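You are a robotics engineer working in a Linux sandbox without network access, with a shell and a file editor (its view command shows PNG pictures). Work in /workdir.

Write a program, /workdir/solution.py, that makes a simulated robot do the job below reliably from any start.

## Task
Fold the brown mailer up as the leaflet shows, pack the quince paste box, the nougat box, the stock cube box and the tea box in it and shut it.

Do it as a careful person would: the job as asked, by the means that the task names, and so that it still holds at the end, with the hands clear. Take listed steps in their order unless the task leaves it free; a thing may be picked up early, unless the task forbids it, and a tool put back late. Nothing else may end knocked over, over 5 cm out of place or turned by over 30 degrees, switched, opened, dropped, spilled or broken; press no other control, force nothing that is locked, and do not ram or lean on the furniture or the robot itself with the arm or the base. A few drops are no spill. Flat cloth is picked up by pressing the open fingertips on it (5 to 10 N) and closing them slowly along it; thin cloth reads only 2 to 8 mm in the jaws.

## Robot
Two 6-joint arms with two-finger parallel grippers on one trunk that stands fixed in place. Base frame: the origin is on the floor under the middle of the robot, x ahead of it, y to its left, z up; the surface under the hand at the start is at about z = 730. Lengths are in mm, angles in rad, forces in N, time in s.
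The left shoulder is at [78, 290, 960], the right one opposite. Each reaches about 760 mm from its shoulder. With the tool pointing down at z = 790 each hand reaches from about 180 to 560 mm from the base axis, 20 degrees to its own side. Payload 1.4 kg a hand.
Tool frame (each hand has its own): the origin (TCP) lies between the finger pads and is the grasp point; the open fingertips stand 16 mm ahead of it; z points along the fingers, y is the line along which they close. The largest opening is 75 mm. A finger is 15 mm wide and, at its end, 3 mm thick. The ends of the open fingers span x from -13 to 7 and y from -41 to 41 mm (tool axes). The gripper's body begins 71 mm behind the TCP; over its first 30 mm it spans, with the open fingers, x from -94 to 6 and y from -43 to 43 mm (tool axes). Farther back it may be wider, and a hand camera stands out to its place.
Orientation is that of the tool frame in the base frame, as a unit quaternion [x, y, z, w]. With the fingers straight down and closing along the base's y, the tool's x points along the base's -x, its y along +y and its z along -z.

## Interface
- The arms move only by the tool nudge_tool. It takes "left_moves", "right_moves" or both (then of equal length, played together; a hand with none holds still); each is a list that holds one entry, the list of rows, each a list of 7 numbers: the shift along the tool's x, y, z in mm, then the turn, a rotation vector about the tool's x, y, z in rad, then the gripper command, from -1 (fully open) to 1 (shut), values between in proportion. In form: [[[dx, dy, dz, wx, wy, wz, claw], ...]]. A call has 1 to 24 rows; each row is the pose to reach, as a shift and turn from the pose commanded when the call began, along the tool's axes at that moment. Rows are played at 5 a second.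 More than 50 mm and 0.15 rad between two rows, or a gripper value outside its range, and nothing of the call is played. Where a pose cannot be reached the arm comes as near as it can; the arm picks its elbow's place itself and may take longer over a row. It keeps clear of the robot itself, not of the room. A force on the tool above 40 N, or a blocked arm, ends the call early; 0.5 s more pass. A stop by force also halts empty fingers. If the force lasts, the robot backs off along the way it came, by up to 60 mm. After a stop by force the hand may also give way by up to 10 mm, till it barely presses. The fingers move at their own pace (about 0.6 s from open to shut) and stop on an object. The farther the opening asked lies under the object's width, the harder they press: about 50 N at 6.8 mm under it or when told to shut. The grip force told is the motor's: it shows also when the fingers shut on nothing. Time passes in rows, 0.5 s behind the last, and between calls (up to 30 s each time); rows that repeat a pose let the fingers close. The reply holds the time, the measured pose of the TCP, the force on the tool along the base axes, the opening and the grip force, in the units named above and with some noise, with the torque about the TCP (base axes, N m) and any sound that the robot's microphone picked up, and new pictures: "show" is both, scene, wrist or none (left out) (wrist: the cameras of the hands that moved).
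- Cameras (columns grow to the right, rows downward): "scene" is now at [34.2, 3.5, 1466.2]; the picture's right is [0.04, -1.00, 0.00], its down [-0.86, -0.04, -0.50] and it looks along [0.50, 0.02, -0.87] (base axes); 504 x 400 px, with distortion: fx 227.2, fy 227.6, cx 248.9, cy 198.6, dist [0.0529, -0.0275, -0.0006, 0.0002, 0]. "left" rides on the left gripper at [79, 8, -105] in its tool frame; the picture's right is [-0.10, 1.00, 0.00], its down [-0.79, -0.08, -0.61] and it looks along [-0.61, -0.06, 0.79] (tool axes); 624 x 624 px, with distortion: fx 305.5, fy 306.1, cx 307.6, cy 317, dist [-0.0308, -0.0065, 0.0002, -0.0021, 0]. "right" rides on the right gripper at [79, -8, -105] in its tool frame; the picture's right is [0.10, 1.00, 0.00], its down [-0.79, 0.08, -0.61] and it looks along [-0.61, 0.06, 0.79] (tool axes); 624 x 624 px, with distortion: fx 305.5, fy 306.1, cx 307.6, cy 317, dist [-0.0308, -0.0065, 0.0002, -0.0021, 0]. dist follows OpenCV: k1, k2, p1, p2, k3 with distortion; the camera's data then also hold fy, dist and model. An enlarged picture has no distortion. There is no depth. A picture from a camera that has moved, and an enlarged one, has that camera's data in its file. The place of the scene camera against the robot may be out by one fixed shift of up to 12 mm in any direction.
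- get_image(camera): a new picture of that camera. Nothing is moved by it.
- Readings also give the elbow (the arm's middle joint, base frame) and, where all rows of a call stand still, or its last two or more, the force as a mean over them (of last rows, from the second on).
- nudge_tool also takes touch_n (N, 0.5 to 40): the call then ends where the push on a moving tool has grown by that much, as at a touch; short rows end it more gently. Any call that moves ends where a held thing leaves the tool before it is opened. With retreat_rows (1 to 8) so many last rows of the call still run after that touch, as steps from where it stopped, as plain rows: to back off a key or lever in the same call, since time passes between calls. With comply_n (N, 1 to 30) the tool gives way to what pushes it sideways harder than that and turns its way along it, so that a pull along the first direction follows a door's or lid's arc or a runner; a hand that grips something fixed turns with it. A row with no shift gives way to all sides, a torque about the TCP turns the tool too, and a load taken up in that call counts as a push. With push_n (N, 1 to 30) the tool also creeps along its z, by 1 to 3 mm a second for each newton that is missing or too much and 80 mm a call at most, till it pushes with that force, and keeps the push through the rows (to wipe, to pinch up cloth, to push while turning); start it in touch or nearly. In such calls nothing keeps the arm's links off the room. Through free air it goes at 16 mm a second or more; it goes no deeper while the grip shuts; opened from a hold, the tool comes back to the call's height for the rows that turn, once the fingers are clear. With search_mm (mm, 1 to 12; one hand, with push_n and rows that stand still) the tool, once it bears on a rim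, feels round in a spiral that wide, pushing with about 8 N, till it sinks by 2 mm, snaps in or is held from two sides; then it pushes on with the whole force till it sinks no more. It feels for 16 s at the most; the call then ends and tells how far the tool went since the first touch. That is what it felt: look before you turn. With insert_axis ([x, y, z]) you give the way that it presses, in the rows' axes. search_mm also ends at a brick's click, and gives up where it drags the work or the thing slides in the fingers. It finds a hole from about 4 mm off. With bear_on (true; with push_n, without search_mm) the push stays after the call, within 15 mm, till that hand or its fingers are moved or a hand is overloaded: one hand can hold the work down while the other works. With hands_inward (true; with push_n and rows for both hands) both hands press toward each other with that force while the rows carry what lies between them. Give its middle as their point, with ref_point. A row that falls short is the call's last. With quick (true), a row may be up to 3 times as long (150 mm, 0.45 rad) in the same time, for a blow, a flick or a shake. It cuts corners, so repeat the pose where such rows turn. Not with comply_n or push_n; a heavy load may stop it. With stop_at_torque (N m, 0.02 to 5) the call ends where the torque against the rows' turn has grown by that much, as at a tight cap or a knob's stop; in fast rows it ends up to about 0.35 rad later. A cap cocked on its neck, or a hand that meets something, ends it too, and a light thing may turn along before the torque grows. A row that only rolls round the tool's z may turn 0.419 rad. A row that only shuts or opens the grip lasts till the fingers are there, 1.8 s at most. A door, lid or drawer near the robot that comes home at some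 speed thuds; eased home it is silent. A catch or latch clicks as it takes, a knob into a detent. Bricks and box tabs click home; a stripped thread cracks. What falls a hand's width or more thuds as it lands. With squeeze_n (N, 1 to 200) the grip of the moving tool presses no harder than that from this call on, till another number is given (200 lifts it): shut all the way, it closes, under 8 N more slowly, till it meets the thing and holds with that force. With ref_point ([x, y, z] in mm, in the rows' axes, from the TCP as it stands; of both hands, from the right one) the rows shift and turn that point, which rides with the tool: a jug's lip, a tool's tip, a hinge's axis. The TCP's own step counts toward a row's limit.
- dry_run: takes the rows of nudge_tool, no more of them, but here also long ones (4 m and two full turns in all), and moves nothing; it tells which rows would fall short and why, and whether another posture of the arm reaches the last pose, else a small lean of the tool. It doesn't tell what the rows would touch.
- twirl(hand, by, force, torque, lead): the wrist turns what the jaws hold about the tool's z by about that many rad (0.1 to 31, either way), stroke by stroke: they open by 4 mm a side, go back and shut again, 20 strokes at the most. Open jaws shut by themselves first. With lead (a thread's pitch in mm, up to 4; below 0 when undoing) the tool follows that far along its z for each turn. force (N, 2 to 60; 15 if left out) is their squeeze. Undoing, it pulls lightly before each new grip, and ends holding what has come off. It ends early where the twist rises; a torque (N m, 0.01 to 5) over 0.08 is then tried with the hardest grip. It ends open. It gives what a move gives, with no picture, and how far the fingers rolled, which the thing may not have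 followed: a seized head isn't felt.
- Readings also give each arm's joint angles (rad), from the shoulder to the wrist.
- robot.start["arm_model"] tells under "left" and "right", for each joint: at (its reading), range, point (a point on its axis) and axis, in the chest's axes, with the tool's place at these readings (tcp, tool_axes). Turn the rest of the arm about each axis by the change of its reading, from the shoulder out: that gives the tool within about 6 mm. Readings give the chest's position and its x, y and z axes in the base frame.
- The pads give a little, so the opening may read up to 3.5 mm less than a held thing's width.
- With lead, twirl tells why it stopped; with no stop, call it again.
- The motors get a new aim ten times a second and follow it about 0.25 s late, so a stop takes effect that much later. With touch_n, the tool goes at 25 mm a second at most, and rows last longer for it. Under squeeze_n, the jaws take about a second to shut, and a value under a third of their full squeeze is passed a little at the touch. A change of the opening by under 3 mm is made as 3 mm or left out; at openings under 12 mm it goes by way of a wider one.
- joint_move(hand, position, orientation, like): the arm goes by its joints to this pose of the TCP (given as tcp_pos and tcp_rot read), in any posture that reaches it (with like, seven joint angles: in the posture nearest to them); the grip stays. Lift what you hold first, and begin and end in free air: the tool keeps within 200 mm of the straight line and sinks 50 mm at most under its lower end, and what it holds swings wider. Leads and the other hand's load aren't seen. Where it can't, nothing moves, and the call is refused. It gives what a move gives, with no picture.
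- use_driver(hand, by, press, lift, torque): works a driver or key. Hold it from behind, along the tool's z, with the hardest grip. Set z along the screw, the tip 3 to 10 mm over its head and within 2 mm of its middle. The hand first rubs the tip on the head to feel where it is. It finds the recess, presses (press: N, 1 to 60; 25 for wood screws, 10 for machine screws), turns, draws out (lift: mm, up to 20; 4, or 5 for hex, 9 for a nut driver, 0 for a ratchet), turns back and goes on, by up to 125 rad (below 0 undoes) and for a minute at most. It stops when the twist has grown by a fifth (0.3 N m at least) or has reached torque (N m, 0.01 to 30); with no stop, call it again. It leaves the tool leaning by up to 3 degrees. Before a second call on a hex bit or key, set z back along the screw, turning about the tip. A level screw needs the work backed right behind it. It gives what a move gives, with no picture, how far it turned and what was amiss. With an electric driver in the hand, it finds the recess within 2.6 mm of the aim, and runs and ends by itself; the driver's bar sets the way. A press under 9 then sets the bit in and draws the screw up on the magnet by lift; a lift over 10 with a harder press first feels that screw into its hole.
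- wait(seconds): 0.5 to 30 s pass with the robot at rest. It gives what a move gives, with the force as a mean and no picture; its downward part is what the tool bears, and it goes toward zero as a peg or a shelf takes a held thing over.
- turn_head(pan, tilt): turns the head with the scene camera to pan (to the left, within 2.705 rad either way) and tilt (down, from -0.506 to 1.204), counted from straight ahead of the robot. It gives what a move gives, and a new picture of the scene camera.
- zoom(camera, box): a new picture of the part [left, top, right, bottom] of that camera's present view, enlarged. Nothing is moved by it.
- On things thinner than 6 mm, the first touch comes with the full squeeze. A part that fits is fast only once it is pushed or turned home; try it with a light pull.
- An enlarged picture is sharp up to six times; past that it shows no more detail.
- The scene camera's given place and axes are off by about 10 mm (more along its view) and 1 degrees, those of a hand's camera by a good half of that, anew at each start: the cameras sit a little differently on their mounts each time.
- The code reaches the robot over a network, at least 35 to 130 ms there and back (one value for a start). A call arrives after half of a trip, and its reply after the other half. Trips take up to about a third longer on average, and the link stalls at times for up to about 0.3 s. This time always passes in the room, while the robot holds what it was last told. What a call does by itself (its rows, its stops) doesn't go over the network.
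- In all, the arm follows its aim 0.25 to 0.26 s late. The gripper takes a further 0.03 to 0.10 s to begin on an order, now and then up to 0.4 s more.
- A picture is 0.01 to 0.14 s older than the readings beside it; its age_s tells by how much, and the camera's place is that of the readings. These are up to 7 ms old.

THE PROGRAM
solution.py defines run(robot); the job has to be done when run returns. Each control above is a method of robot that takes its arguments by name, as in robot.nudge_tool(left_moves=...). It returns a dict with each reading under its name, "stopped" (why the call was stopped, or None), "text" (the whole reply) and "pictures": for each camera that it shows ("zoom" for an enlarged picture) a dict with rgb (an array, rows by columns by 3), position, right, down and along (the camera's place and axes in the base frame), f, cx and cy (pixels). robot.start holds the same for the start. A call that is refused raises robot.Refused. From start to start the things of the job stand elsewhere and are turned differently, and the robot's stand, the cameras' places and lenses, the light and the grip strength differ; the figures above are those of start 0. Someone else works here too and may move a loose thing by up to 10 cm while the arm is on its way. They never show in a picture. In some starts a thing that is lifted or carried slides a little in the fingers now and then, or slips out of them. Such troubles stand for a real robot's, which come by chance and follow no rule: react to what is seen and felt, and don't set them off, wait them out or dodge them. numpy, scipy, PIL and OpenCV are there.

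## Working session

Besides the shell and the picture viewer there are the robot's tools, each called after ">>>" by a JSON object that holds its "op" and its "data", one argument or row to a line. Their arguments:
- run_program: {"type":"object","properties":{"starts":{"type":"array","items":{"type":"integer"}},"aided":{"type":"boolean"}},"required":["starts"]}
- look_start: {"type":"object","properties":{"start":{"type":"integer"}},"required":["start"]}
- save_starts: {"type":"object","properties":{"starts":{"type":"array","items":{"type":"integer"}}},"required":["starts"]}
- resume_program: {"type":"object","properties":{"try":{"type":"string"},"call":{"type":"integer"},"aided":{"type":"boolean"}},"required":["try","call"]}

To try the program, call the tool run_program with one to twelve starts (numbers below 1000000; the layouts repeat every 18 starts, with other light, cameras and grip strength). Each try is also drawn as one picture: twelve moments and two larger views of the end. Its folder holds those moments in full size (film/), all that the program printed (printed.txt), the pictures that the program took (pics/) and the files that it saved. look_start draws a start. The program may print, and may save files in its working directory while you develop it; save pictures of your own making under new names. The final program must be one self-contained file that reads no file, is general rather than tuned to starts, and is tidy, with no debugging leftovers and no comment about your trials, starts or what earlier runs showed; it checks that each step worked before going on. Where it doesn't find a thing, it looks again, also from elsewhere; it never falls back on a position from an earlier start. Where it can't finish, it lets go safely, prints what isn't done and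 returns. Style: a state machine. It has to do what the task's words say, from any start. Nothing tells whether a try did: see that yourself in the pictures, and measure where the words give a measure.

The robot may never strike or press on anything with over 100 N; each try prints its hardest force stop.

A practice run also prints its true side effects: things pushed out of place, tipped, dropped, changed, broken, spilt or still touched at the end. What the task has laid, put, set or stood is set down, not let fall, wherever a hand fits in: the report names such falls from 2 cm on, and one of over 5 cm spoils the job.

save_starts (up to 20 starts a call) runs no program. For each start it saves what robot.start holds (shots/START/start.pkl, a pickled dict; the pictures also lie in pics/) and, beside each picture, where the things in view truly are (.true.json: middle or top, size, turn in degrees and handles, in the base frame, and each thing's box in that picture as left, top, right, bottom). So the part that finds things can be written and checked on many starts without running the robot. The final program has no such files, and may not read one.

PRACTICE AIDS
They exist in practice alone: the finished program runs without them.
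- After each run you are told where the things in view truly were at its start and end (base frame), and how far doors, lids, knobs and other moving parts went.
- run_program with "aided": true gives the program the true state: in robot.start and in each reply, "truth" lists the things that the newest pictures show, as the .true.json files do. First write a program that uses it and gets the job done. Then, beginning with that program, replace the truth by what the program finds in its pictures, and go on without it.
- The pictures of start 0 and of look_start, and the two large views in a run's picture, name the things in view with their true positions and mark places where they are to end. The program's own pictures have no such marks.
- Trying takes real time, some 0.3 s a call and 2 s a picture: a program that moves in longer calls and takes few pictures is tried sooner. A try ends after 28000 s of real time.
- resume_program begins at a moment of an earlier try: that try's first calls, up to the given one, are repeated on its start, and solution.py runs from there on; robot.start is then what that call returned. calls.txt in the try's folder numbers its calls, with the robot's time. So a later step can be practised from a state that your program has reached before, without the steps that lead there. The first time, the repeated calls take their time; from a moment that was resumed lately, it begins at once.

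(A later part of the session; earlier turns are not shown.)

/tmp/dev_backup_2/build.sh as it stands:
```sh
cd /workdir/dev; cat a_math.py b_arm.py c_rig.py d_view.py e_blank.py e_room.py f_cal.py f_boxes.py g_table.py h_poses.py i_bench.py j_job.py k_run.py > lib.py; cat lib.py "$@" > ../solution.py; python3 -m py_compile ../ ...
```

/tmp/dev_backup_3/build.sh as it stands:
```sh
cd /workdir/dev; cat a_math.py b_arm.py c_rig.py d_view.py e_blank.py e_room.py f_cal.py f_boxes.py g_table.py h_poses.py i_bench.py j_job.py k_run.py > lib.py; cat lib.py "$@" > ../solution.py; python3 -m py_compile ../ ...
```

```bash
cd /workdir/dev && cat i_bench.py k_run.py
```

```text
# ---------------------------------------------------------------- knowing where things are, and free ways between them

TABLE_TOP = [(x, y, TABLE) for x in (150, 800) for y in (-650, 650)]
Hold = namedtuple("Hold", "hand side u r")          # a pinch on the front wall


def park_pose(hand):
    return pose(DOWN, (290, 470 * SIDE[hand], 960))


class Bench:
    """The things on the table as last seen, and moves of the hands among them."""

    def __init__(self, robot):
        self.rig, self.table = Rig(robot), None
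        self.base, self.angles = None, {}           # the mailer's pose and the angles of its panels
        self.boxes, self.packed = {}, {}            # poses of the boxes on the table, and of those in the mailer in its axes
        self.loose, self.hold = (), None            # the panels whose angles may change by themselves
        self.taken_at = None                        # the pose of the tool where it last took up a box

    def frame(self, hand, side=None):
        """The mailer's axes for a hand that works from its own side, or from this one."""
        return Frame(self.base, side or -SIDE[hand])

    def track(self, hand, side=None):
        return self.rig.track(hand, self.frame(hand, side))

    def locate(self, *loose):
        """Finds the mailer and the angles of the loose panels anew; gives how far it is from where it was thought."""
        view, self.loose = self.rig.look(corners(self.base, self.angles), 15), loose
        self.angles.update({"lid": 0} if "lid" in loose else {})
        found = fit_mailer(view, self.base, self.angles, loose)
        for back in self.angles["back"] + np.array([-9, 9]) if "back" in loose and found[2] < 0.88 else ():
            found = max(found, fit_mailer(view, self.base, {**self.angles, "back": min(back, 89)}, loose), key=lambda fit: fit[2])
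        if found[2] < 0.72:
            view = self.rig.look(corners(self.base, self.angles), 110)
            rough = spot_mailer(view, self.base, self.angles) if self.angles else spot_blank(self.rig.look(TABLE_TOP))[0]
            view = self.rig.look(corners(rough, self.angles), 15)
            found = max(found, fit_mailer(view, rough, self.angles, loose), key=lambda fit: fit[2])
        if found[2] < 0.45:
            raise Trouble("the mailer is not seen as it should be")
        before = corners(self.base, self.angles)
        distance = np.linalg.norm(corners(found[0], self.angles) - before, axis=1).mean()
        self.base, self.angles = found[:2]
        if self.hold:
            frame = self.frame(self.hold.hand, self.hold.side)
            self.hold = self.hold._replace(u=carry(inv(frame.origin) @ self.rig.where(self.hold.hand), TIP)[0])
        return distance

    def recognise(self, shapes, *loose):
        """Finds the mailer in that one of the shapes (changes to its angles) which agrees best with the picture."""
        shapes = [{**self.angles, **shape} for shape in shapes]
        view = self.rig.look(np.concatenate([corners(self.base, shape) for shape in shapes]), 100)
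        starts = [(base, shape) for shape in shapes for base in (self.base, spot_mailer(view, self.base, shape))]
        self.base, self.angles, _ = best_fit(view, starts, loose)
        self.locate(*loose)

    def undisturbed(self):
        """Whether the mailer still stands where it was seen; if not, it is found anew."""
        before = self.base, self.angles, self.hold
        if self.locate(*self.loose) > 6:
            return False
        self.base, self.angles, self.hold = before
        return True

    def find_box(self, name):
        """Finds a box on the table: from the head, and failing that with the hand cameras from either side."""
        near = spot_box(self.rig.look(TABLE_TOP), name)
        box = None if near is None else fit_box(self.rig.look(near, 75), name, near)
        for hand, y in (("left", 200), ("right", -200), ("left", 430), ("right", -430)):
            if box is None:
                self.rig.play(self.reach(hand, pose(tilted(0, 30), (330, y, 980)), 75).hold(2), show="wrist")
                view = self.rig.hand_view(hand)
                near = spot_box(view, name)
                box = None if near is None else fit_box(view, name, near)
                self.park(hand)
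        if box is None:
            raise Trouble(f"the {name} is not found")
        self.boxes[name] = box

    def room(self, arm, q, opening):
        """The clearance of an arm at these joints from all that is known to stand about."""
        balls, other = arm.balls(q, opening), self.rig.arms[OTHER[arm.hand]]
        boxes = {**self.boxes, **{name: self.base @ box for name, box in self.packed.items()}}
        return min(arm.body_room(q, opening), (balls[:, 2] - balls[:, 3]).min() - TABLE,
                   room_between(balls, other.balls(other.q, other.opening)) - 10,
                   self.table.before_leaflet(balls, balls[:, 3]),
                   room_to_panels(balls, panel_poses(self.base, self.angles)),
                   *[room_between(balls, box_balls(name, box)) + 10 for name, box in boxes.items()])

    def reachable(self, hand, *poses, opening=0, spare=0):
        """Whether the hand reaches all these poses, clear of the robot and the leaflet."""
        arm = self.rig.arms[hand]
        for T in poses:
            q, miss = arm.solve(T)
            balls = arm.balls(q, opening)
            if miss > 1 or q[2] < BENT or arm.body_room(q, opening) < 22 + spare or self.table.before_leaflet(balls, balls[:, 3]) < 5:
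                return False
        return True

    def reach(self, hand, goal, opening, frame=Frame()):
        """A track through free air to the pose."""
        arm, goal = self.rig.arms[hand], frame.pose(goal)
        end, miss = arm.solve(goal)
        if miss > 3:
            raise Trouble(f"the {hand} hand cannot reach {goal[:3, 3].round()}")
        wide = max(opening, arm.opening)
        ends, known = [(q, self.room(arm, q, wide)) for q in (arm.q, end)], {}

        def lack(a, b):
            """By how much the way between two postures comes too close to something."""
            key = a.tobytes() + b.tobytes()
            if key not in known:
                known[key] = max(min(25, *[room - 3 + 25 * np.abs(q - at).max() for at, room in ends]) - self.room(arm, q, wide)
                                 for q in np.linspace(a, b, 2 + int(np.abs(b - a).max() / 0.08))[1:])
            return known[key]

        def ways_off(q):
            T = arm.tool(q)
            steps = [UP * h + np.array([0, arm.side * y, 0]) - T[:3, 2] * back for h, y, back in
                     ((0, 0, 70), (90, 0, 0), (40, 90, 30), (170, 40, 0), (60, 190, 0))]
            return [[]] + [[arm.solve(shifted(T, d), q)[0]] for d in steps]

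        aside = [[]] + [[arm.solve(pose(tilted(0, 25), (x, arm.side * y, z)))[0]] for x, y, z in ((300, 330, 930), (330, 180, 1020))]
        leaving, coming = ways_off(arm.q), ways_off(end)
        paths = [[arm.q, *a, *m, *b, end] for a in leaving for m in aside for b in coming]
        best = (np.inf, None)
        for path in sorted(paths, key=lambda p: (np.abs(np.diff(p, axis=0)) * (2, 2, 2, 1, 1, 0.5)).max(1).sum() + 0.05 * len(p)):
            if all(lack(a, b) < best[0] for a, b in zip(path, path[1:])):
                best = max(lack(a, b) for a, b in zip(path, path[1:])), path
                if best[0] <= 0:
                    break
        if best[0] > 15:
            raise Trouble(f"the {hand} hand finds no free way to {goal[:3, 3].round()}")
        track, arm.trim = self.rig.track(hand, frame), np.zeros(6)
        for q in best[1][1:]:
            track.swing(q, opening)
        return track

    def approach(self, hand, goal, opening, side=None):
        """Brings the hand to a pose in the mailer's axes, and again if the mailer was moved meanwhile."""
        for _ in range(3):
            self.rig.play(self.reach(hand, goal, opening, self.frame(hand, side)))
            if self.hold or self.undisturbed():
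                return self.track(hand, side)
        raise Trouble("the mailer does not stay where it is")

    def park(self, *hands):
        for hand in hands:
            self.rig.play(self.reach(hand, park_pose(hand), 75))

    def free(self, hand):
        """Takes a hand out of whatever it was doing and parks it; a box that it still holds goes back to where it lay."""
        rig, arm = self.rig, self.rig.arms[hand]
        if len(arm.cargo) and rig.squeezes(hand):
            rig.play(self.reach(hand, shifted(self.taken_at, UP * 35), arm.opening), carrying=True)
            self.set_down(hand, self.taken_at)
        arm.cargo = np.zeros((0, 4))
        if self.hold and self.hold.hand == hand:
            self.hold = None
        if gap(arm.tool(), park_pose(hand))[0] > 40:
            wider = 75 if arm.tool()[2, 3] > TABLE + 85 else 16 if rig.width(hand) > 1 else 0
            track = rig.track(hand).hold(3, np.clip(rig.width(hand) + wider, 0, 75))
            if arm.body_room(arm.q, arm.opening) < 22:
                track.line(shifted(arm.tool(), (25, 0, 0)), step=12)
            tool = arm.tool(track.q)
            backs = [shifted(tool, UP * up - tool[:3, 2] * back) for up, back in ((15, 60), (15, 30), (40, 0))]
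            for back in [back for back in backs if self.reachable(hand, back)][:1]:
                track.line(back, step=12)
            rig.play(track)
        self.park(hand)

    def pinches(self, hand):
        return 1.0 < self.rig.width(hand) < 4.5

    def check_pinch(self, hand, what):
        if not self.pinches(hand):
            raise Trouble(f"the {hand} hand has missed the {what}")

    def holding(self, angle, down=0, moment=0, lift=0):
        """A track on which the holding hand keeps the front wall at this angle and presses the base down, or lifts it."""
        hand, side, u, r = self.hold
        track = self.rig.track(hand, Frame(shifted(self.base, UP * lift), side))
        return track.line(front_grip(angle, u, r), force=front_load(angle, -down * UP, moment, r), step=8)

    def take_hold(self, hand, place=None):
        """Pinches the front wall, above the boxes if there are any: on the hand's own side, or from a side at a given u."""
        tilt, r = max(self.angles.get("base", 0), 0), 41 if self.packed else 24
        side, u = place or (-SIDE[hand], 45 if self.packed else 56)
        angle = self.angles["front"] + self.angles.get("base", 0)
        track = self.approach(hand, front_grip(angle, u, 85, tilt), 30 if self.packed else 40, side)
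        self.rig.play(track.line(front_grip(angle, u, r, tilt), step=12).hold(1).hold(4, 0))
        self.check_pinch(hand, "front wall")
        self.hold = Hold(hand, side, u, r)
        self.rig.play(self.holding(89, 4, 100))
        self.angles.update(base=0, front=89)

    def let_go(self, angle):
        """Lets the front wall go at its resting angle and parks the hand."""
        hand, _, u, _ = self.hold
        self.rig.play(self.holding(angle).hold(3, 30).line(front_grip(angle, u, 90)))
        self.hold, self.angles["front"] = None, angle
        self.park(hand)

    def slide(self, hand, goals, lift, track=None):
        """Takes the mailer by the pinched front wall through these poses; the track has it lifted by so much already."""
        track = track or self.rig.track(hand)
        grip, track.frame = inv(shifted(self.base, UP * lift)) @ track.arm.tool(track.q), Frame()
        for goal in goals:
            distance, angle = gap(self.base, goal)
            for share in np.linspace(0, 1, 2 + int(max(distance / 20, angle / 0.08)))[1:]:
                track.line(shifted(blend(self.base, goal, share), UP * lift) @ grip)
            self.base = goal
        self.rig.play(track.hold(1).line(self.base @ grip, step=4).hold(1))
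        self.check_pinch(hand, "front wall")

    def bring(self, *goals):
        """Takes the mailer through these poses with the holding hand."""
        lift = 3 if self.packed else 8
        self.angles["front"] = 89
        self.slide(self.hold.hand, goals, lift, self.holding(89, lift=lift))

    def pick(self, name, hand, choose_grasp):
        """Lifts a box off the table, by the grasp in its axes that choose_grasp gives for its pose."""
        rig, width = self.rig, BOXES[name][1]
        for _ in range(3):
            box = self.boxes[name]
            grasp = choose_grasp(box)
            rig.play(self.reach(hand, shifted(box @ grasp, UP * 45), min(75, width + 28)).hold(2), show="wrist")
            seen = fit_box(rig.hand_view(hand), name, np.r_[box[:2, 3], TABLE])
            if seen is None:
                self.park(hand)
                self.find_box(name)
                continue
            self.boxes[name] = seen = like(seen, box)
            if gap(seen, box)[0] < 12 and gap(seen, box)[1] < 0.15:
                break
        else:
            raise Trouble(f"the {name} is not where it was seen")
        rig.play(rig.track(hand).line(shifted(seen @ grasp, UP * 25), seen @ grasp, step=12).hold(1).hold(4, width - 7))
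        self.check_grip(hand, name)
        del self.boxes[name]
        rig.arms[hand].cargo, self.taken_at = box_balls(name, inv(grasp)), seen @ grasp
        rig.play(rig.track(hand).line(shifted(seen @ grasp, UP * 35), step=15), carrying=True)
        return grasp

    def drag(self, name, hand, goal):
        """Draws a box some way toward a point, with the shut fingertips on its top."""
        top = carry(self.boxes[name], (0, 0, BOXES[name][2] / 2))
        way = np.r_[goal[:2] - top[:2], 0]
        way *= min(1, 80 / np.linalg.norm(way))
        outward = top - self.rig.arms[hand].points[0]
        starts = [touching(tilted(math.degrees(math.atan2(outward[1], outward[0])), tilt), TIP, top + UP * 5 * abs(sind(tilt)))
                  for tilt in (0, 25, -25, 45, -45, 58)]
        start = next((T for T in starts if self.reachable(hand, *[shifted(T, d + UP * h) for d in (0, way) for h in (0, 35)])), None)
        if start is None:
            raise Trouble(f"the {name} is out of reach")
        track = self.reach(hand, shifted(start, UP * 35), 0).line(shifted(start, UP * 8), step=10).line(start, step=3).press(-5 * UP)
        self.rig.play(track.line(shifted(start, way), step=6).hold(2).press(SLACK).line(shifted(start, way + UP * 35)))
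        self.boxes[name] = shifted(self.boxes[name], way)
        self.park(hand)

    def check_grip(self, hand, name):
        if not self.rig.squeezes(hand) or abs(self.rig.width(hand) - BOXES[name][1]) > 6.5:
            raise Trouble(f"the {name} is not between the fingers")

    def set_down(self, hand, tool, way=(12 * UP,)):
        """Lowers the carried box, by way of these shifts from it, till the tool has this pose."""
        first, *others = [shifted(tool, d) for d in way]
        self.rig.play(self.rig.track(hand).line(first, step=12).hold(1).line(*others, tool, step=4).hold(2), carrying=True)
        if self.rig.lag(hand)[2] > 10:
            raise Trouble("the box has landed on something")
        self.rig.arms[hand].cargo = np.zeros((0, 4))


def work(job, state):
    visits = Counter()
    while state != "done":
        visits[state] += 1
        try:
            if visits[state] > 20:
                raise Trouble("the step does not come to an end")
            state = getattr(job, state)()
        except (Trouble, job.rig.robot.Refused, ValueError) as trouble:
            print(f"{state}: {trouble}")
            job.failures[state] += 1
            job.failed = job.failed if state == "recover" else state
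            if job.failures[state] > 4:
                return give_up(job)
            state = "recover"
    print("The mailer is folded, packed and shut.")


def give_up(job):
    for _ in range(2):
        try:
            job.stop_work()
            break
        except (Trouble, job.rig.robot.Refused, ValueError) as trouble:
            print(f"letting go: {trouble}")
    print(f"Not done: the step '{job.failed}' and those after it.")


def run(robot):
    work(Job(robot), "survey")
```

```bash
cd /workdir/dev && cat c_rig.py z_dev.py sm.py clicks.py
```

```text
# ---------------------------------------------------------------- both arms

class Trouble(Exception):
    """A step did not go as planned."""


def room_between(a, b):
    return (np.linalg.norm(a[:, None, :3] - b[None, :, :3], axis=2) - a[:, None, 3] - b[None, :, 3]).min()


def wrench(force):
    """A force, with or without a moment, as six numbers."""
    return np.r_[force, np.zeros(6 - len(force))]


def row_of(start, aim, opening):
    step = inv(start) @ aim
    return [*step[:3, 3].tolist(), *log(step[:3, :3]).tolist(), 1 - opening / 37.5]


class Frame:
    """Axes in which tool poses and forces are given; with side -1 they are mirrored from right to left."""

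    def __init__(self, origin=np.eye(4), side=1):
        self.origin, self.side = origin @ np.diag([side, 1, 1, 1.0]), side

    def pose(self, T):
        return self.origin @ T @ np.diag([1, self.side, 1, 1.0])

    def load(self, force):
        R, force = self.origin[:3, :3], wrench(force)
        return np.r_[R @ force[:3], self.side * R @ force[3:]]


class Track:
    """A motion of one hand under construction: rows of joint readings, finger opening and fingertip force."""

    def __init__(self, arm, frame=Frame()):
        self.arm, self.frame, self.rows = arm, frame, []
        self.q, self.opening, self.force = arm.q, arm.opening, arm.force

    def add(self, q, opening=None, force=None):
        self.q = q
        self.opening = self.opening if opening is None else opening
        self.force = self.force if force is None else force
        self.rows.append((self.q, self.opening, self.force))
        return self

    def hold(self, rows=1, opening=None):
        for _ in range(rows):
            self.add(self.q, opening)
        return self

    def press(self, force, rows=3):
        """Changes the force evenly, staying in place."""
        for f in np.linspace(self.force, self.frame.load(force), rows + 1)[1:]:
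            self.add(self.q, force=f)
        return self

    def line(self, *poses, step=30.0, turn=0.11, opening=None, force=None):
        """Straight lines through the poses; the opening and the force change evenly along the first one."""
        for B in map(self.frame.pose, poses):
            A, first = self.arm.tool(self.q), np.r_[self.opening, self.force]
            last = np.r_[self.opening if opening is None else opening, self.force if force is None else self.frame.load(force)]
            distance, angle = gap(A, B)
            n = max(1, math.ceil(max(distance / step, angle / turn) - 1e-3))
            for i in range(1, n + 1):
                q, miss = self.arm.solve(blend(A, B, i / n), self.q)
                if miss > 3:
                    raise Trouble(f"the {self.arm.hand} hand cannot reach {B[:3, 3].round()}")
                now = first + (last - first) * i / n
                self.add(q, now[0], now[1:])
        return self

    def swing(self, goal, opening=None):
        """A move joint by joint to a pose or to joint readings."""
        if np.shape(goal) == (4, 4):
            T = self.frame.pose(goal)
            goal, miss = self.arm.solve(T)
            if miss > 3:
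                raise Trouble(f"the {self.arm.hand} hand cannot reach {T[:3, 3].round()}")
        first = self.q
        tools = [self.arm.nominal(first + (goal - first) * t) for t in np.linspace(0, 1, 9)]
        pace = max(max(d / 38, a / 0.115) for d, a in (gap(A, B) for A, B in zip(tools, tools[1:])))
        n = max(1, math.ceil(8 * max(pace, np.abs(goal - first).max() / 8 / 0.2)))
        for i in range(1, n + 1):
            self.add(first + (goal - first) * i / n, opening)
        return self


class Rig:
    """Sends tracks to the robot, making up for joint friction, and takes pictures."""

    def __init__(self, robot):
        self.robot, self.reply, self.clicks = robot, robot.start, 0
        self.arms = {hand: Arm(hand, robot.start) for hand in SIDE}
        self.scene = {k: v for k, v in robot.start["pictures"]["scene"].items() if k != "rgb"}
        self.size = robot.start["pictures"]["scene"]["rgb"].shape[1::-1]
        self.eye, self.white = camera_pose(self.scene), {}      # the table's tint in each hand's camera

    def track(self, hand, frame=Frame()):
        return Track(self.arms[hand], frame)

    def play(self, *tracks, show=None, carrying=False):
        """Plays the tracks together; raises Trouble where a call is stopped or falls short.

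        Card that gives way between the fingers stops a call like a dropped thing, a crease that snaps stops it like a
        blow, and a single row may be out of reach; a few times over, the rows then go on."""
        tracks = [t for t in tracks if t.rows]
        sent = {hand: arm.aim for hand, arm in self.arms.items()}
        rows, patience = self.aims(tracks), 8
        while rows:
            part = self.in_steps(sent, rows)
            moves = {hand + "_moves": [[row_of(sent[hand], *row[hand]) for row, _ in part]] for hand in rows[0]}
            rows = rows[part[-1][1]:]
            self.reply = self.listen(self.robot.nudge_tool(**moves, show=show if show and not rows else "none"))
            sent.update({hand: aim for hand, (aim, _) in part[-1][0].items()})
            why = self.reply["stopped"] or "".join(re.findall("out of reach.*", self.reply["text"]))
            if not why:
                continue
            self.anchor(*SIDE)
            row, costs = re.search(r"row (\d+)", why), {"out of reach": 3} if carrying else {"out of reach": 2, "held thing": 1, "force": 4}
            patience -= next((cost for word, cost in costs.items() if word in why and row), 9)
            if patience < 0:
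                self.take_over()
                raise Trouble("a move was cut short: " + why)
            sent = {hand: read_pose(self.reply, hand) for hand in SIDE}
            played = [row for row, _ in part]
            nearest = np.argmin([max(gap(sent[hand], aim)[0] for hand, (aim, _) in row.items()) for row in played[:int(row.group(1))]])
            first = nearest if "force" in why else min(int(row.group(1)), len(played) - 1)
            still = {hand: (arm.aim, arm.opening) for hand, arm in self.arms.items()}
            rows = [{**still, **row} for row in played[first:] + rows]
        return self.reply

    @staticmethod
    def in_steps(sent, rows):
        """The first rows cut into steps that a row may take, each with the number of rows done by it."""
        part, before = [], sent
        for done, row in enumerate(rows):
            n = math.ceil(max(max(d / 48, a / 0.143, 1) for d, a in (gap(before[hand], row[hand][0]) for hand in row)))
            part += [({hand: (blend(before[hand], aim, j / n), w) for hand, (aim, w) in row.items()}, done + (j == n))
                     for j in range(1, n + 1)]
            before = {hand: aim for hand, (aim, _) in row.items()}
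        return part[:24]

    @staticmethod
    def aims(tracks):
        """Row by row, the pose and opening to command for each hand."""
        rows = []
        for i in range(max((len(t.rows) for t in tracks), default=0)):
            for track in tracks:
                arm = track.arm
                arm.q, arm.opening, arm.force = track.rows[min(i, len(track.rows) - 1)]
                q = arm.q + arm.strain(arm.q, arm.force) + arm.trim
                arm.lead = np.clip(arm.lead + (q - arm.sent) / (0.5 * FRICTION), -1, 1)
                arm.sent, arm.aim = q, arm.nominal(q + FRICTION * arm.lead)
            rows.append({t.arm.hand: (t.arm.aim, t.arm.opening) for t in tracks})
        return rows

    def listen(self, reply):
        self.clicks += sum(line.count("click") for line in reply["text"].split("\n") if line.startswith("heard"))
        return reply

    def rest(self, seconds):
        self.reply = self.listen(self.robot.wait(seconds=seconds))

    def anchor(self, *hands):
        """Commands the poses last read: rows count from the pose commanded, which is not told at the start or after a stop."""
        for hand in hands:
            try:
                self.listen(self.robot.joint_move(hand=hand, position=self.reply[hand + "_tcp_pos"],
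                                                  orientation=self.reply[hand + "_tcp_rot"], like=self.reply[hand + "_joint angles"]))
            except self.robot.Refused:
                pass

    def take_over(self):
        """Goes on from where the arms read to be."""
        for arm in self.arms.values():
            arm.q, arm.aim = arm.read_joints(self.reply), read_pose(self.reply, arm.hand)
            arm.sent, arm.lead, arm.force, arm.trim = arm.q, np.zeros(6), np.zeros(6), np.zeros(6)

    def correct(self, hand, gain=0.7):
        """From the next row on, aims the joints past their goals by a share of what they last fell short."""
        arm = self.arms[hand]
        arm.trim = np.clip(arm.trim + gain * (arm.q - arm.read_joints(self.reply)), -TRIM, TRIM)

    def where(self, hand):
        """The true pose of the tool by the last readings."""
        arm = self.arms[hand]
        return arm.tool(arm.read_joints(self.reply))

    def width(self, hand):
        return self.reply[hand + "_gripper_width"]

    def squeezes(self, hand):
        return self.reply[hand + "_finger_force"] > 10

    def lag(self, hand):
        """How far the tool is from where it is wanted."""
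        return self.where(hand)[:3, 3] - self.arms[hand].tool()[:3, 3]

    def look(self, points, margin=20.0):
        """An enlarged scene picture that holds these points."""
        corners = np.concatenate([np.reshape(points, (-1, 3)) + d for d in np.r_[np.eye(3), -np.eye(3)] * margin])
        xy = project(self.scene, self.eye, corners)
        size = np.array(self.size, float)
        half = size / 2 * np.clip((np.ptp(xy, axis=0) / size).max(), 1 / 6, 1)
        middle = np.clip((xy.min(0) + xy.max(0)) / 2, half, size - half)
        box = np.r_[middle - half, middle + half].round().astype(int).tolist()
        balls = np.concatenate([arm.balls(arm.q, arm.opening) for arm in self.arms.values()])
        return View(self.robot.zoom(camera="scene", box=box)["pictures"]["zoom"], self.eye, balls)

    def hand_view(self, hand):
        """The picture of that hand's camera in the last reply."""
        arm = self.arms[hand]
        view = View(self.reply["pictures"][hand], self.where(hand) @ arm.lens, white=self.white.get(hand))
        view.joints = arm.read_joints(self.reply)
        return view



# ================================================================ development harness
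import pickle, time, os, traceback
from PIL import Image
np.set_printoptions(precision=1, suppress=True, linewidth=190)
SHORT = {'front wall':'front','back wall':'back','lid':'lid','tuck flap':'tuck'}
for _h in SIDE:
    SHORT.update({_h+' outer wall':_h+' outer',_h+' wall top':_h+' top',_h+' inner wall':_h+' inner',_h+' lid wing':_h+' wing',_h+' front ear':_h+' front ear',_h+' back ear':_h+' back ear'})
def abbr(n): return n.replace('left ','L').replace('right ','R').replace('front ear','fe').replace('back ear','be')
LOG = open('log.txt', 'w')
def note(*a): print(*a, file=LOG, flush=True)
class Counted:
    def __init__(s, robot, n=0):
        s.r = robot; s.n = n; s.start = robot.start; s.Refused = robot.Refused; s.last = robot.start; s.time = 0; s.pics = []
    def __getattr__(s, name):
        f = getattr(s.r, name)
        def g(**k):
            s.n += 1
            r = f(**k); s.time = r.get('time', s.time)
            if r.get('truth') and r.get('pictures'): s.last = r
            ex = [l for l in r['text'].split('\n') if not l.startswith(('left_','right_','time','chest','head','left joints','right joints','stops so far')) and l.strip() and name!='dry_run']
            if ex and name not in ('zoom','get_image'): note('   <%d>'%s.n, ' | '.join(ex)[:300])
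            return r
        return g
def truth(reply):
    th = {t['name']: t for t in reply.get('truth', [])}
    return th, {SHORT[n[13:]]: t['now'] for n, t in th.items() if 'now' in t and n[13:] in SHORT}
def say(rig, tag=''):
    th, ang = truth(rig.robot.last); m = th.get('brown mailer', {})
    note(f'[{rig.robot.n}] {tag}', m.get('centre'), m.get('yaw'), m.get('tilt'), ' '.join(f'{abbr(n)}={a:.{DIG[0]}f}' for n, a in sorted(ang.items()) if abs(a) > 1.2))
def sketch(view, im, base=None, ang={}, col=(0,255,255)):
    for n, T in panel_poses(base, ang).items():
        P = np.array(PANELS[n][3], float); P = np.c_[P, np.zeros(len(P))]
        cv2.polylines(im, [np.round(view.project(carry(T, P)) * 8).astype('i4')], True, col, 1, cv2.LINE_AA, 3)
def keep(rig, im, tag):
    im = (255 * (im / 255.) ** .75).astype('u1'); im = cv2.resize(im, (int(400*im.shape[1]/im.shape[0]),400), interpolation=cv2.INTER_AREA)
    cv2.putText(im, f'{rig.robot.n} {tag}', (4, 16), 0, .55, (255, 255, 0), 2); Image.fromarray(im).save(f'k{rig.robot.n:04d}_{tag.split()[0]}.jpg', quality=90)
def checkpoint(job, state):
    r = job.rig.robot; job.rig.robot = None; rep = job.rig.reply
    job.rig.reply = {k: v for k, v in rep.items() if k != 'pictures'}
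    st = dict(job=dict(job.__dict__, rig=None, table=job.table and job.table.__dict__, hold=job.hold and tuple(job.hold)), rig=dict(job.rig.__dict__, arms=None), arms={h: dict(a.__dict__) for h, a in job.rig.arms.items()}, n=r.n, state=state)
    pickle.dump(st, open(f'ck{r.n:04d}_{state}.pkl', 'wb')); job.rig.robot = r; job.rig.reply = rep
def restore(robot, path):
    st = pickle.load(open(path, 'rb'))
    def mk(c, d): o = c.__new__(c); o.__dict__.update(d); return o
    job = Job.__new__(Job); job.rig = mk(Rig, st['rig']); job.rig.arms = {h: mk(Arm, d) for h, d in st['arms'].items()}
    rig = job.rig; job.__dict__.update(st['job']); job.rig = rig
    job.table = job.table and mk(Table, job.table); job.hold = job.hold and Hold(*job.hold)
    for k, v in dict(failures=Counter(), missed=Counter(), failed=None, taken_at=None, lid_rest=0, slides=0).items(): job.__dict__.setdefault(k, v)
    job.rig.robot = Counted(robot, st['n']); return job, st['state']
STATE = ['']; DIG = [0]
def wrap_method(cls, name, after):
    f = getattr(cls, name)
    def g(self, *a, **k):
        r = f(self, *a, **k); after(self, r, *a, **k); return r
    setattr(cls, name, g)
def after_look(rig, v, *a):
    rig.robot.view = v; pickle.dump(dict(lens=v.lens, png=cv2.imencode('.png', v.rgb)[1], camera=v.camera, balls=v.balls), open(f'v{rig.robot.n:04d}.pkl', 'wb'))
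wrap_method(Rig, 'hand_view', after_look)
wrap_method(Rig, 'look', after_look)
def after_locate(job, d, *loose):
    v = job.rig.robot.view; im = v.rgb.copy(); sketch(v, im, job.base, job.angles); keep(job.rig, im, STATE[0] + ' locate')
    say(job.rig, f'  locate {job.base[:2, 3]} turn {turn_of(job.base):.1f} d={d:.1f} share={SHARE[0]:.2f} ' + ' '.join(f'{k}={job.angles[k]:.0f}' for k in loose) + ' | true')
wrap_method(Bench, 'locate', after_locate)
_agreement = agreement
def agreement(view, base, angles):
    r = _agreement(view, base, angles); note(f'      agree {r:.3f}', base[:2, 3], ' '.join(f'{abbr(n)}={a:.0f}' for n, a in angles.items() if 'ear' not in n and 'wing' not in n)); return r
SHARE = [0]; _fit_mailer = fit_mailer
def fit_mailer(*a, **k):
    r = _fit_mailer(*a, **k); SHARE[0] = r[2]; return r
_fit_box = fit_box
def fit_box(view, name, near):
    r = _fit_box(view, name, near); t = truth(RIG[0].robot.last)[0].get(name, {})
    note(f'[{RIG[0].robot.n}]   fit_box', name, None if r is None else (r[:3, 3], round(math.degrees(yaw_of(r)), 1)), '| true', t.get('centre'), t.get('yaw'), t.get('tilt'))
    if 'dist' in view.lens or r is None:
        im = view.rgb.copy()
        if r is not None:
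            L, W, H = BOXES[name]; cv2.polylines(im, [view.project(carry(r, [(a*L/2, b*W/2, H/2) for a, b in ((1,1),(1,-1),(-1,-1),(-1,1))])).round().astype('i4')], True, (0,255,255), 1)
        keep(RIG[0], im, STATE[0] + ' box')
    return r
_calibrate = calibrate
def calibrate(arm, views):
    r = _calibrate(arm, views); note('   calibrate', arm.hand, len(views), r); return r
def after_play(rig, reply, *tracks, **k):
    moving = {t.arm.hand: len(t.rows) for t in tracks if t.rows}
    B = JOB[0].base[:3, :3] if JOB[0].base is not None else np.eye(3)
    note(f'[{rig.robot.n}]  ', [f for f in traceback.extract_stack() if f.name not in ('g', 'after_play', 'fine')][-1].name, ' '.join(f"{h[0]}:{moving.get(h, 0)} w={rig.width(h):.1f}/{reply[h + '_finger_force']:.0f} lag={(rig.lag(h) @ B).round().astype(int)} F={(np.array(reply[h + '_contact_force']) @ B).round().astype(int)}" for h in SIDE if h in moving or rig.arms[h].force.any()))
    if STATE[0] in WATCH:
        job = JOB[0]; v = rig.look(corners(job.base, job.angles), 40); keep(rig, v.rgb, STATE[0] + ' watch'); say(rig, '  watch')
wrap_method(Rig, 'play', after_play)
_play = Rig.play
def fine(rig, *tracks, **k):
    n = FINE.get(STATE[0]); tracks = [t for t in tracks if t.rows]
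    if not n: return _play(rig, *tracks, **k)
    for i in range(0, max(len(t.rows) for t in tracks), n):
        parts = [Track(t.arm) for t in tracks]
        for p, t in zip(parts, tracks): p.rows = t.rows[i:i + n] or t.rows[-1:]
        r = _play(rig, *parts, **k)
    return r
Rig.play = fine; FINE = {}
RIG = [None]; JOB = [None]; RESUME = None; STOP = None; WATCH = ()
def enter(job, state):
    STATE[0] = state; checkpoint(job, state); note(f'== {state} call {job.rig.robot.n} t={job.rig.robot.time:.0f} cpu={time.process_time():.0f}')
    if state == STOP: raise KeyboardInterrupt
for _s in STATES:
    def _mk(_s=_s, f=getattr(Job, _s)):
        def g(self):
            enter(self, _s)
            try: return f(self)
            except Exception as e:
                where = ','.join(f'{fr.name}:{fr.lineno}' for fr in traceback.extract_tb(e.__traceback__)[1:] if fr.name != 'g')
                note('!!', _s, repr(e), where); print('!!', self.rig.robot.n, _s, str(e)[:110], where[-60:])
                if self.base is not None:
                    v = self.rig.look(corners(self.base, self.angles), 80); keep(self.rig, v.rgb, _s + ' FAIL'); say(self.rig, 'FAIL')
                raise
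        return g
    setattr(Job, _s, _mk())
def run(robot):
    if RESUME: job, state = restore(robot, RESUME)
    else: job, state = Job(Counted(robot)), 'survey'
    RIG[0], JOB[0] = job.rig, job
    try: work(job, state)
    except KeyboardInterrupt: pass
    v = job.rig.look(corners(job.base, job.angles), 60); keep(job.rig, v.rgb, 'end'); say(job.rig, 'END'); note('time', job.rig.robot.time)
"""one line per run: states reached, troubles, final angles"""
import sys,glob,re
for r in sys.argv[1:]:
    for d in sorted(glob.glob(f'/workdir/runs/{r}*')):
        L=open(d+'/log.txt').read().split('\n')
        st=[l.split()[1]+':'+l.split()[3] for l in L if l.startswith('== ')]
        cnt={}
        for s in st: cnt.setdefault(s.split(':')[0],[]).append(s.split(':')[1])
        print(d.split('/')[-1],' '.join(k+':'+','.join(v) for k,v in cnt.items() if k not in('survey','lay_out')))
        for l in L:
            if l.startswith('!!') or 'FAIL' in l or ' END' in l or 'thud' in l or ('stopped' in l and 'held thing' not in l) or 'out of reach' in l: print('    ',l[:210])
import sys, glob, re
for d in sorted(sum([glob.glob(f'/workdir/runs/{r}*') for r in sys.argv[1:]], [])):
    try: L = open(d + '/log.txt').read().split('\n')
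    except OSError: continue
    st, out = '', ''
    for l in L:
        if l.startswith('== '):
            st = l.split()[1]
            if st == 'squeeze_side': out += '\n   '
            if st == 'lock_side': out += ' ||'
        elif st in ('squeeze_side', 'lock_side'):
            m = re.search(r'squeeze_side.* [lr]:([1-9]\d*) w=([\d.]+)\S* lag=\[([^]]*)\]', l)
            if 'heard' in l: out += ' ' + '*' * l.count('click')
            elif m and st == 'squeeze_side': out += (' S(%s)' % ','.join(m.group(3).split()) if int(m.group(1)) > 10 else ' ') + m.group(2)
    if out: print(d.split('/')[-1], out.replace('\n   ', '\n    '))
```

```bash
cd /workdir/dev && echo "WATCH=()" > /tmp/set.py; sh build.sh z_dev.py /tmp/set.py; wc ../solution.py
```

```text
  2348  14806 119240 ../solution.py
```

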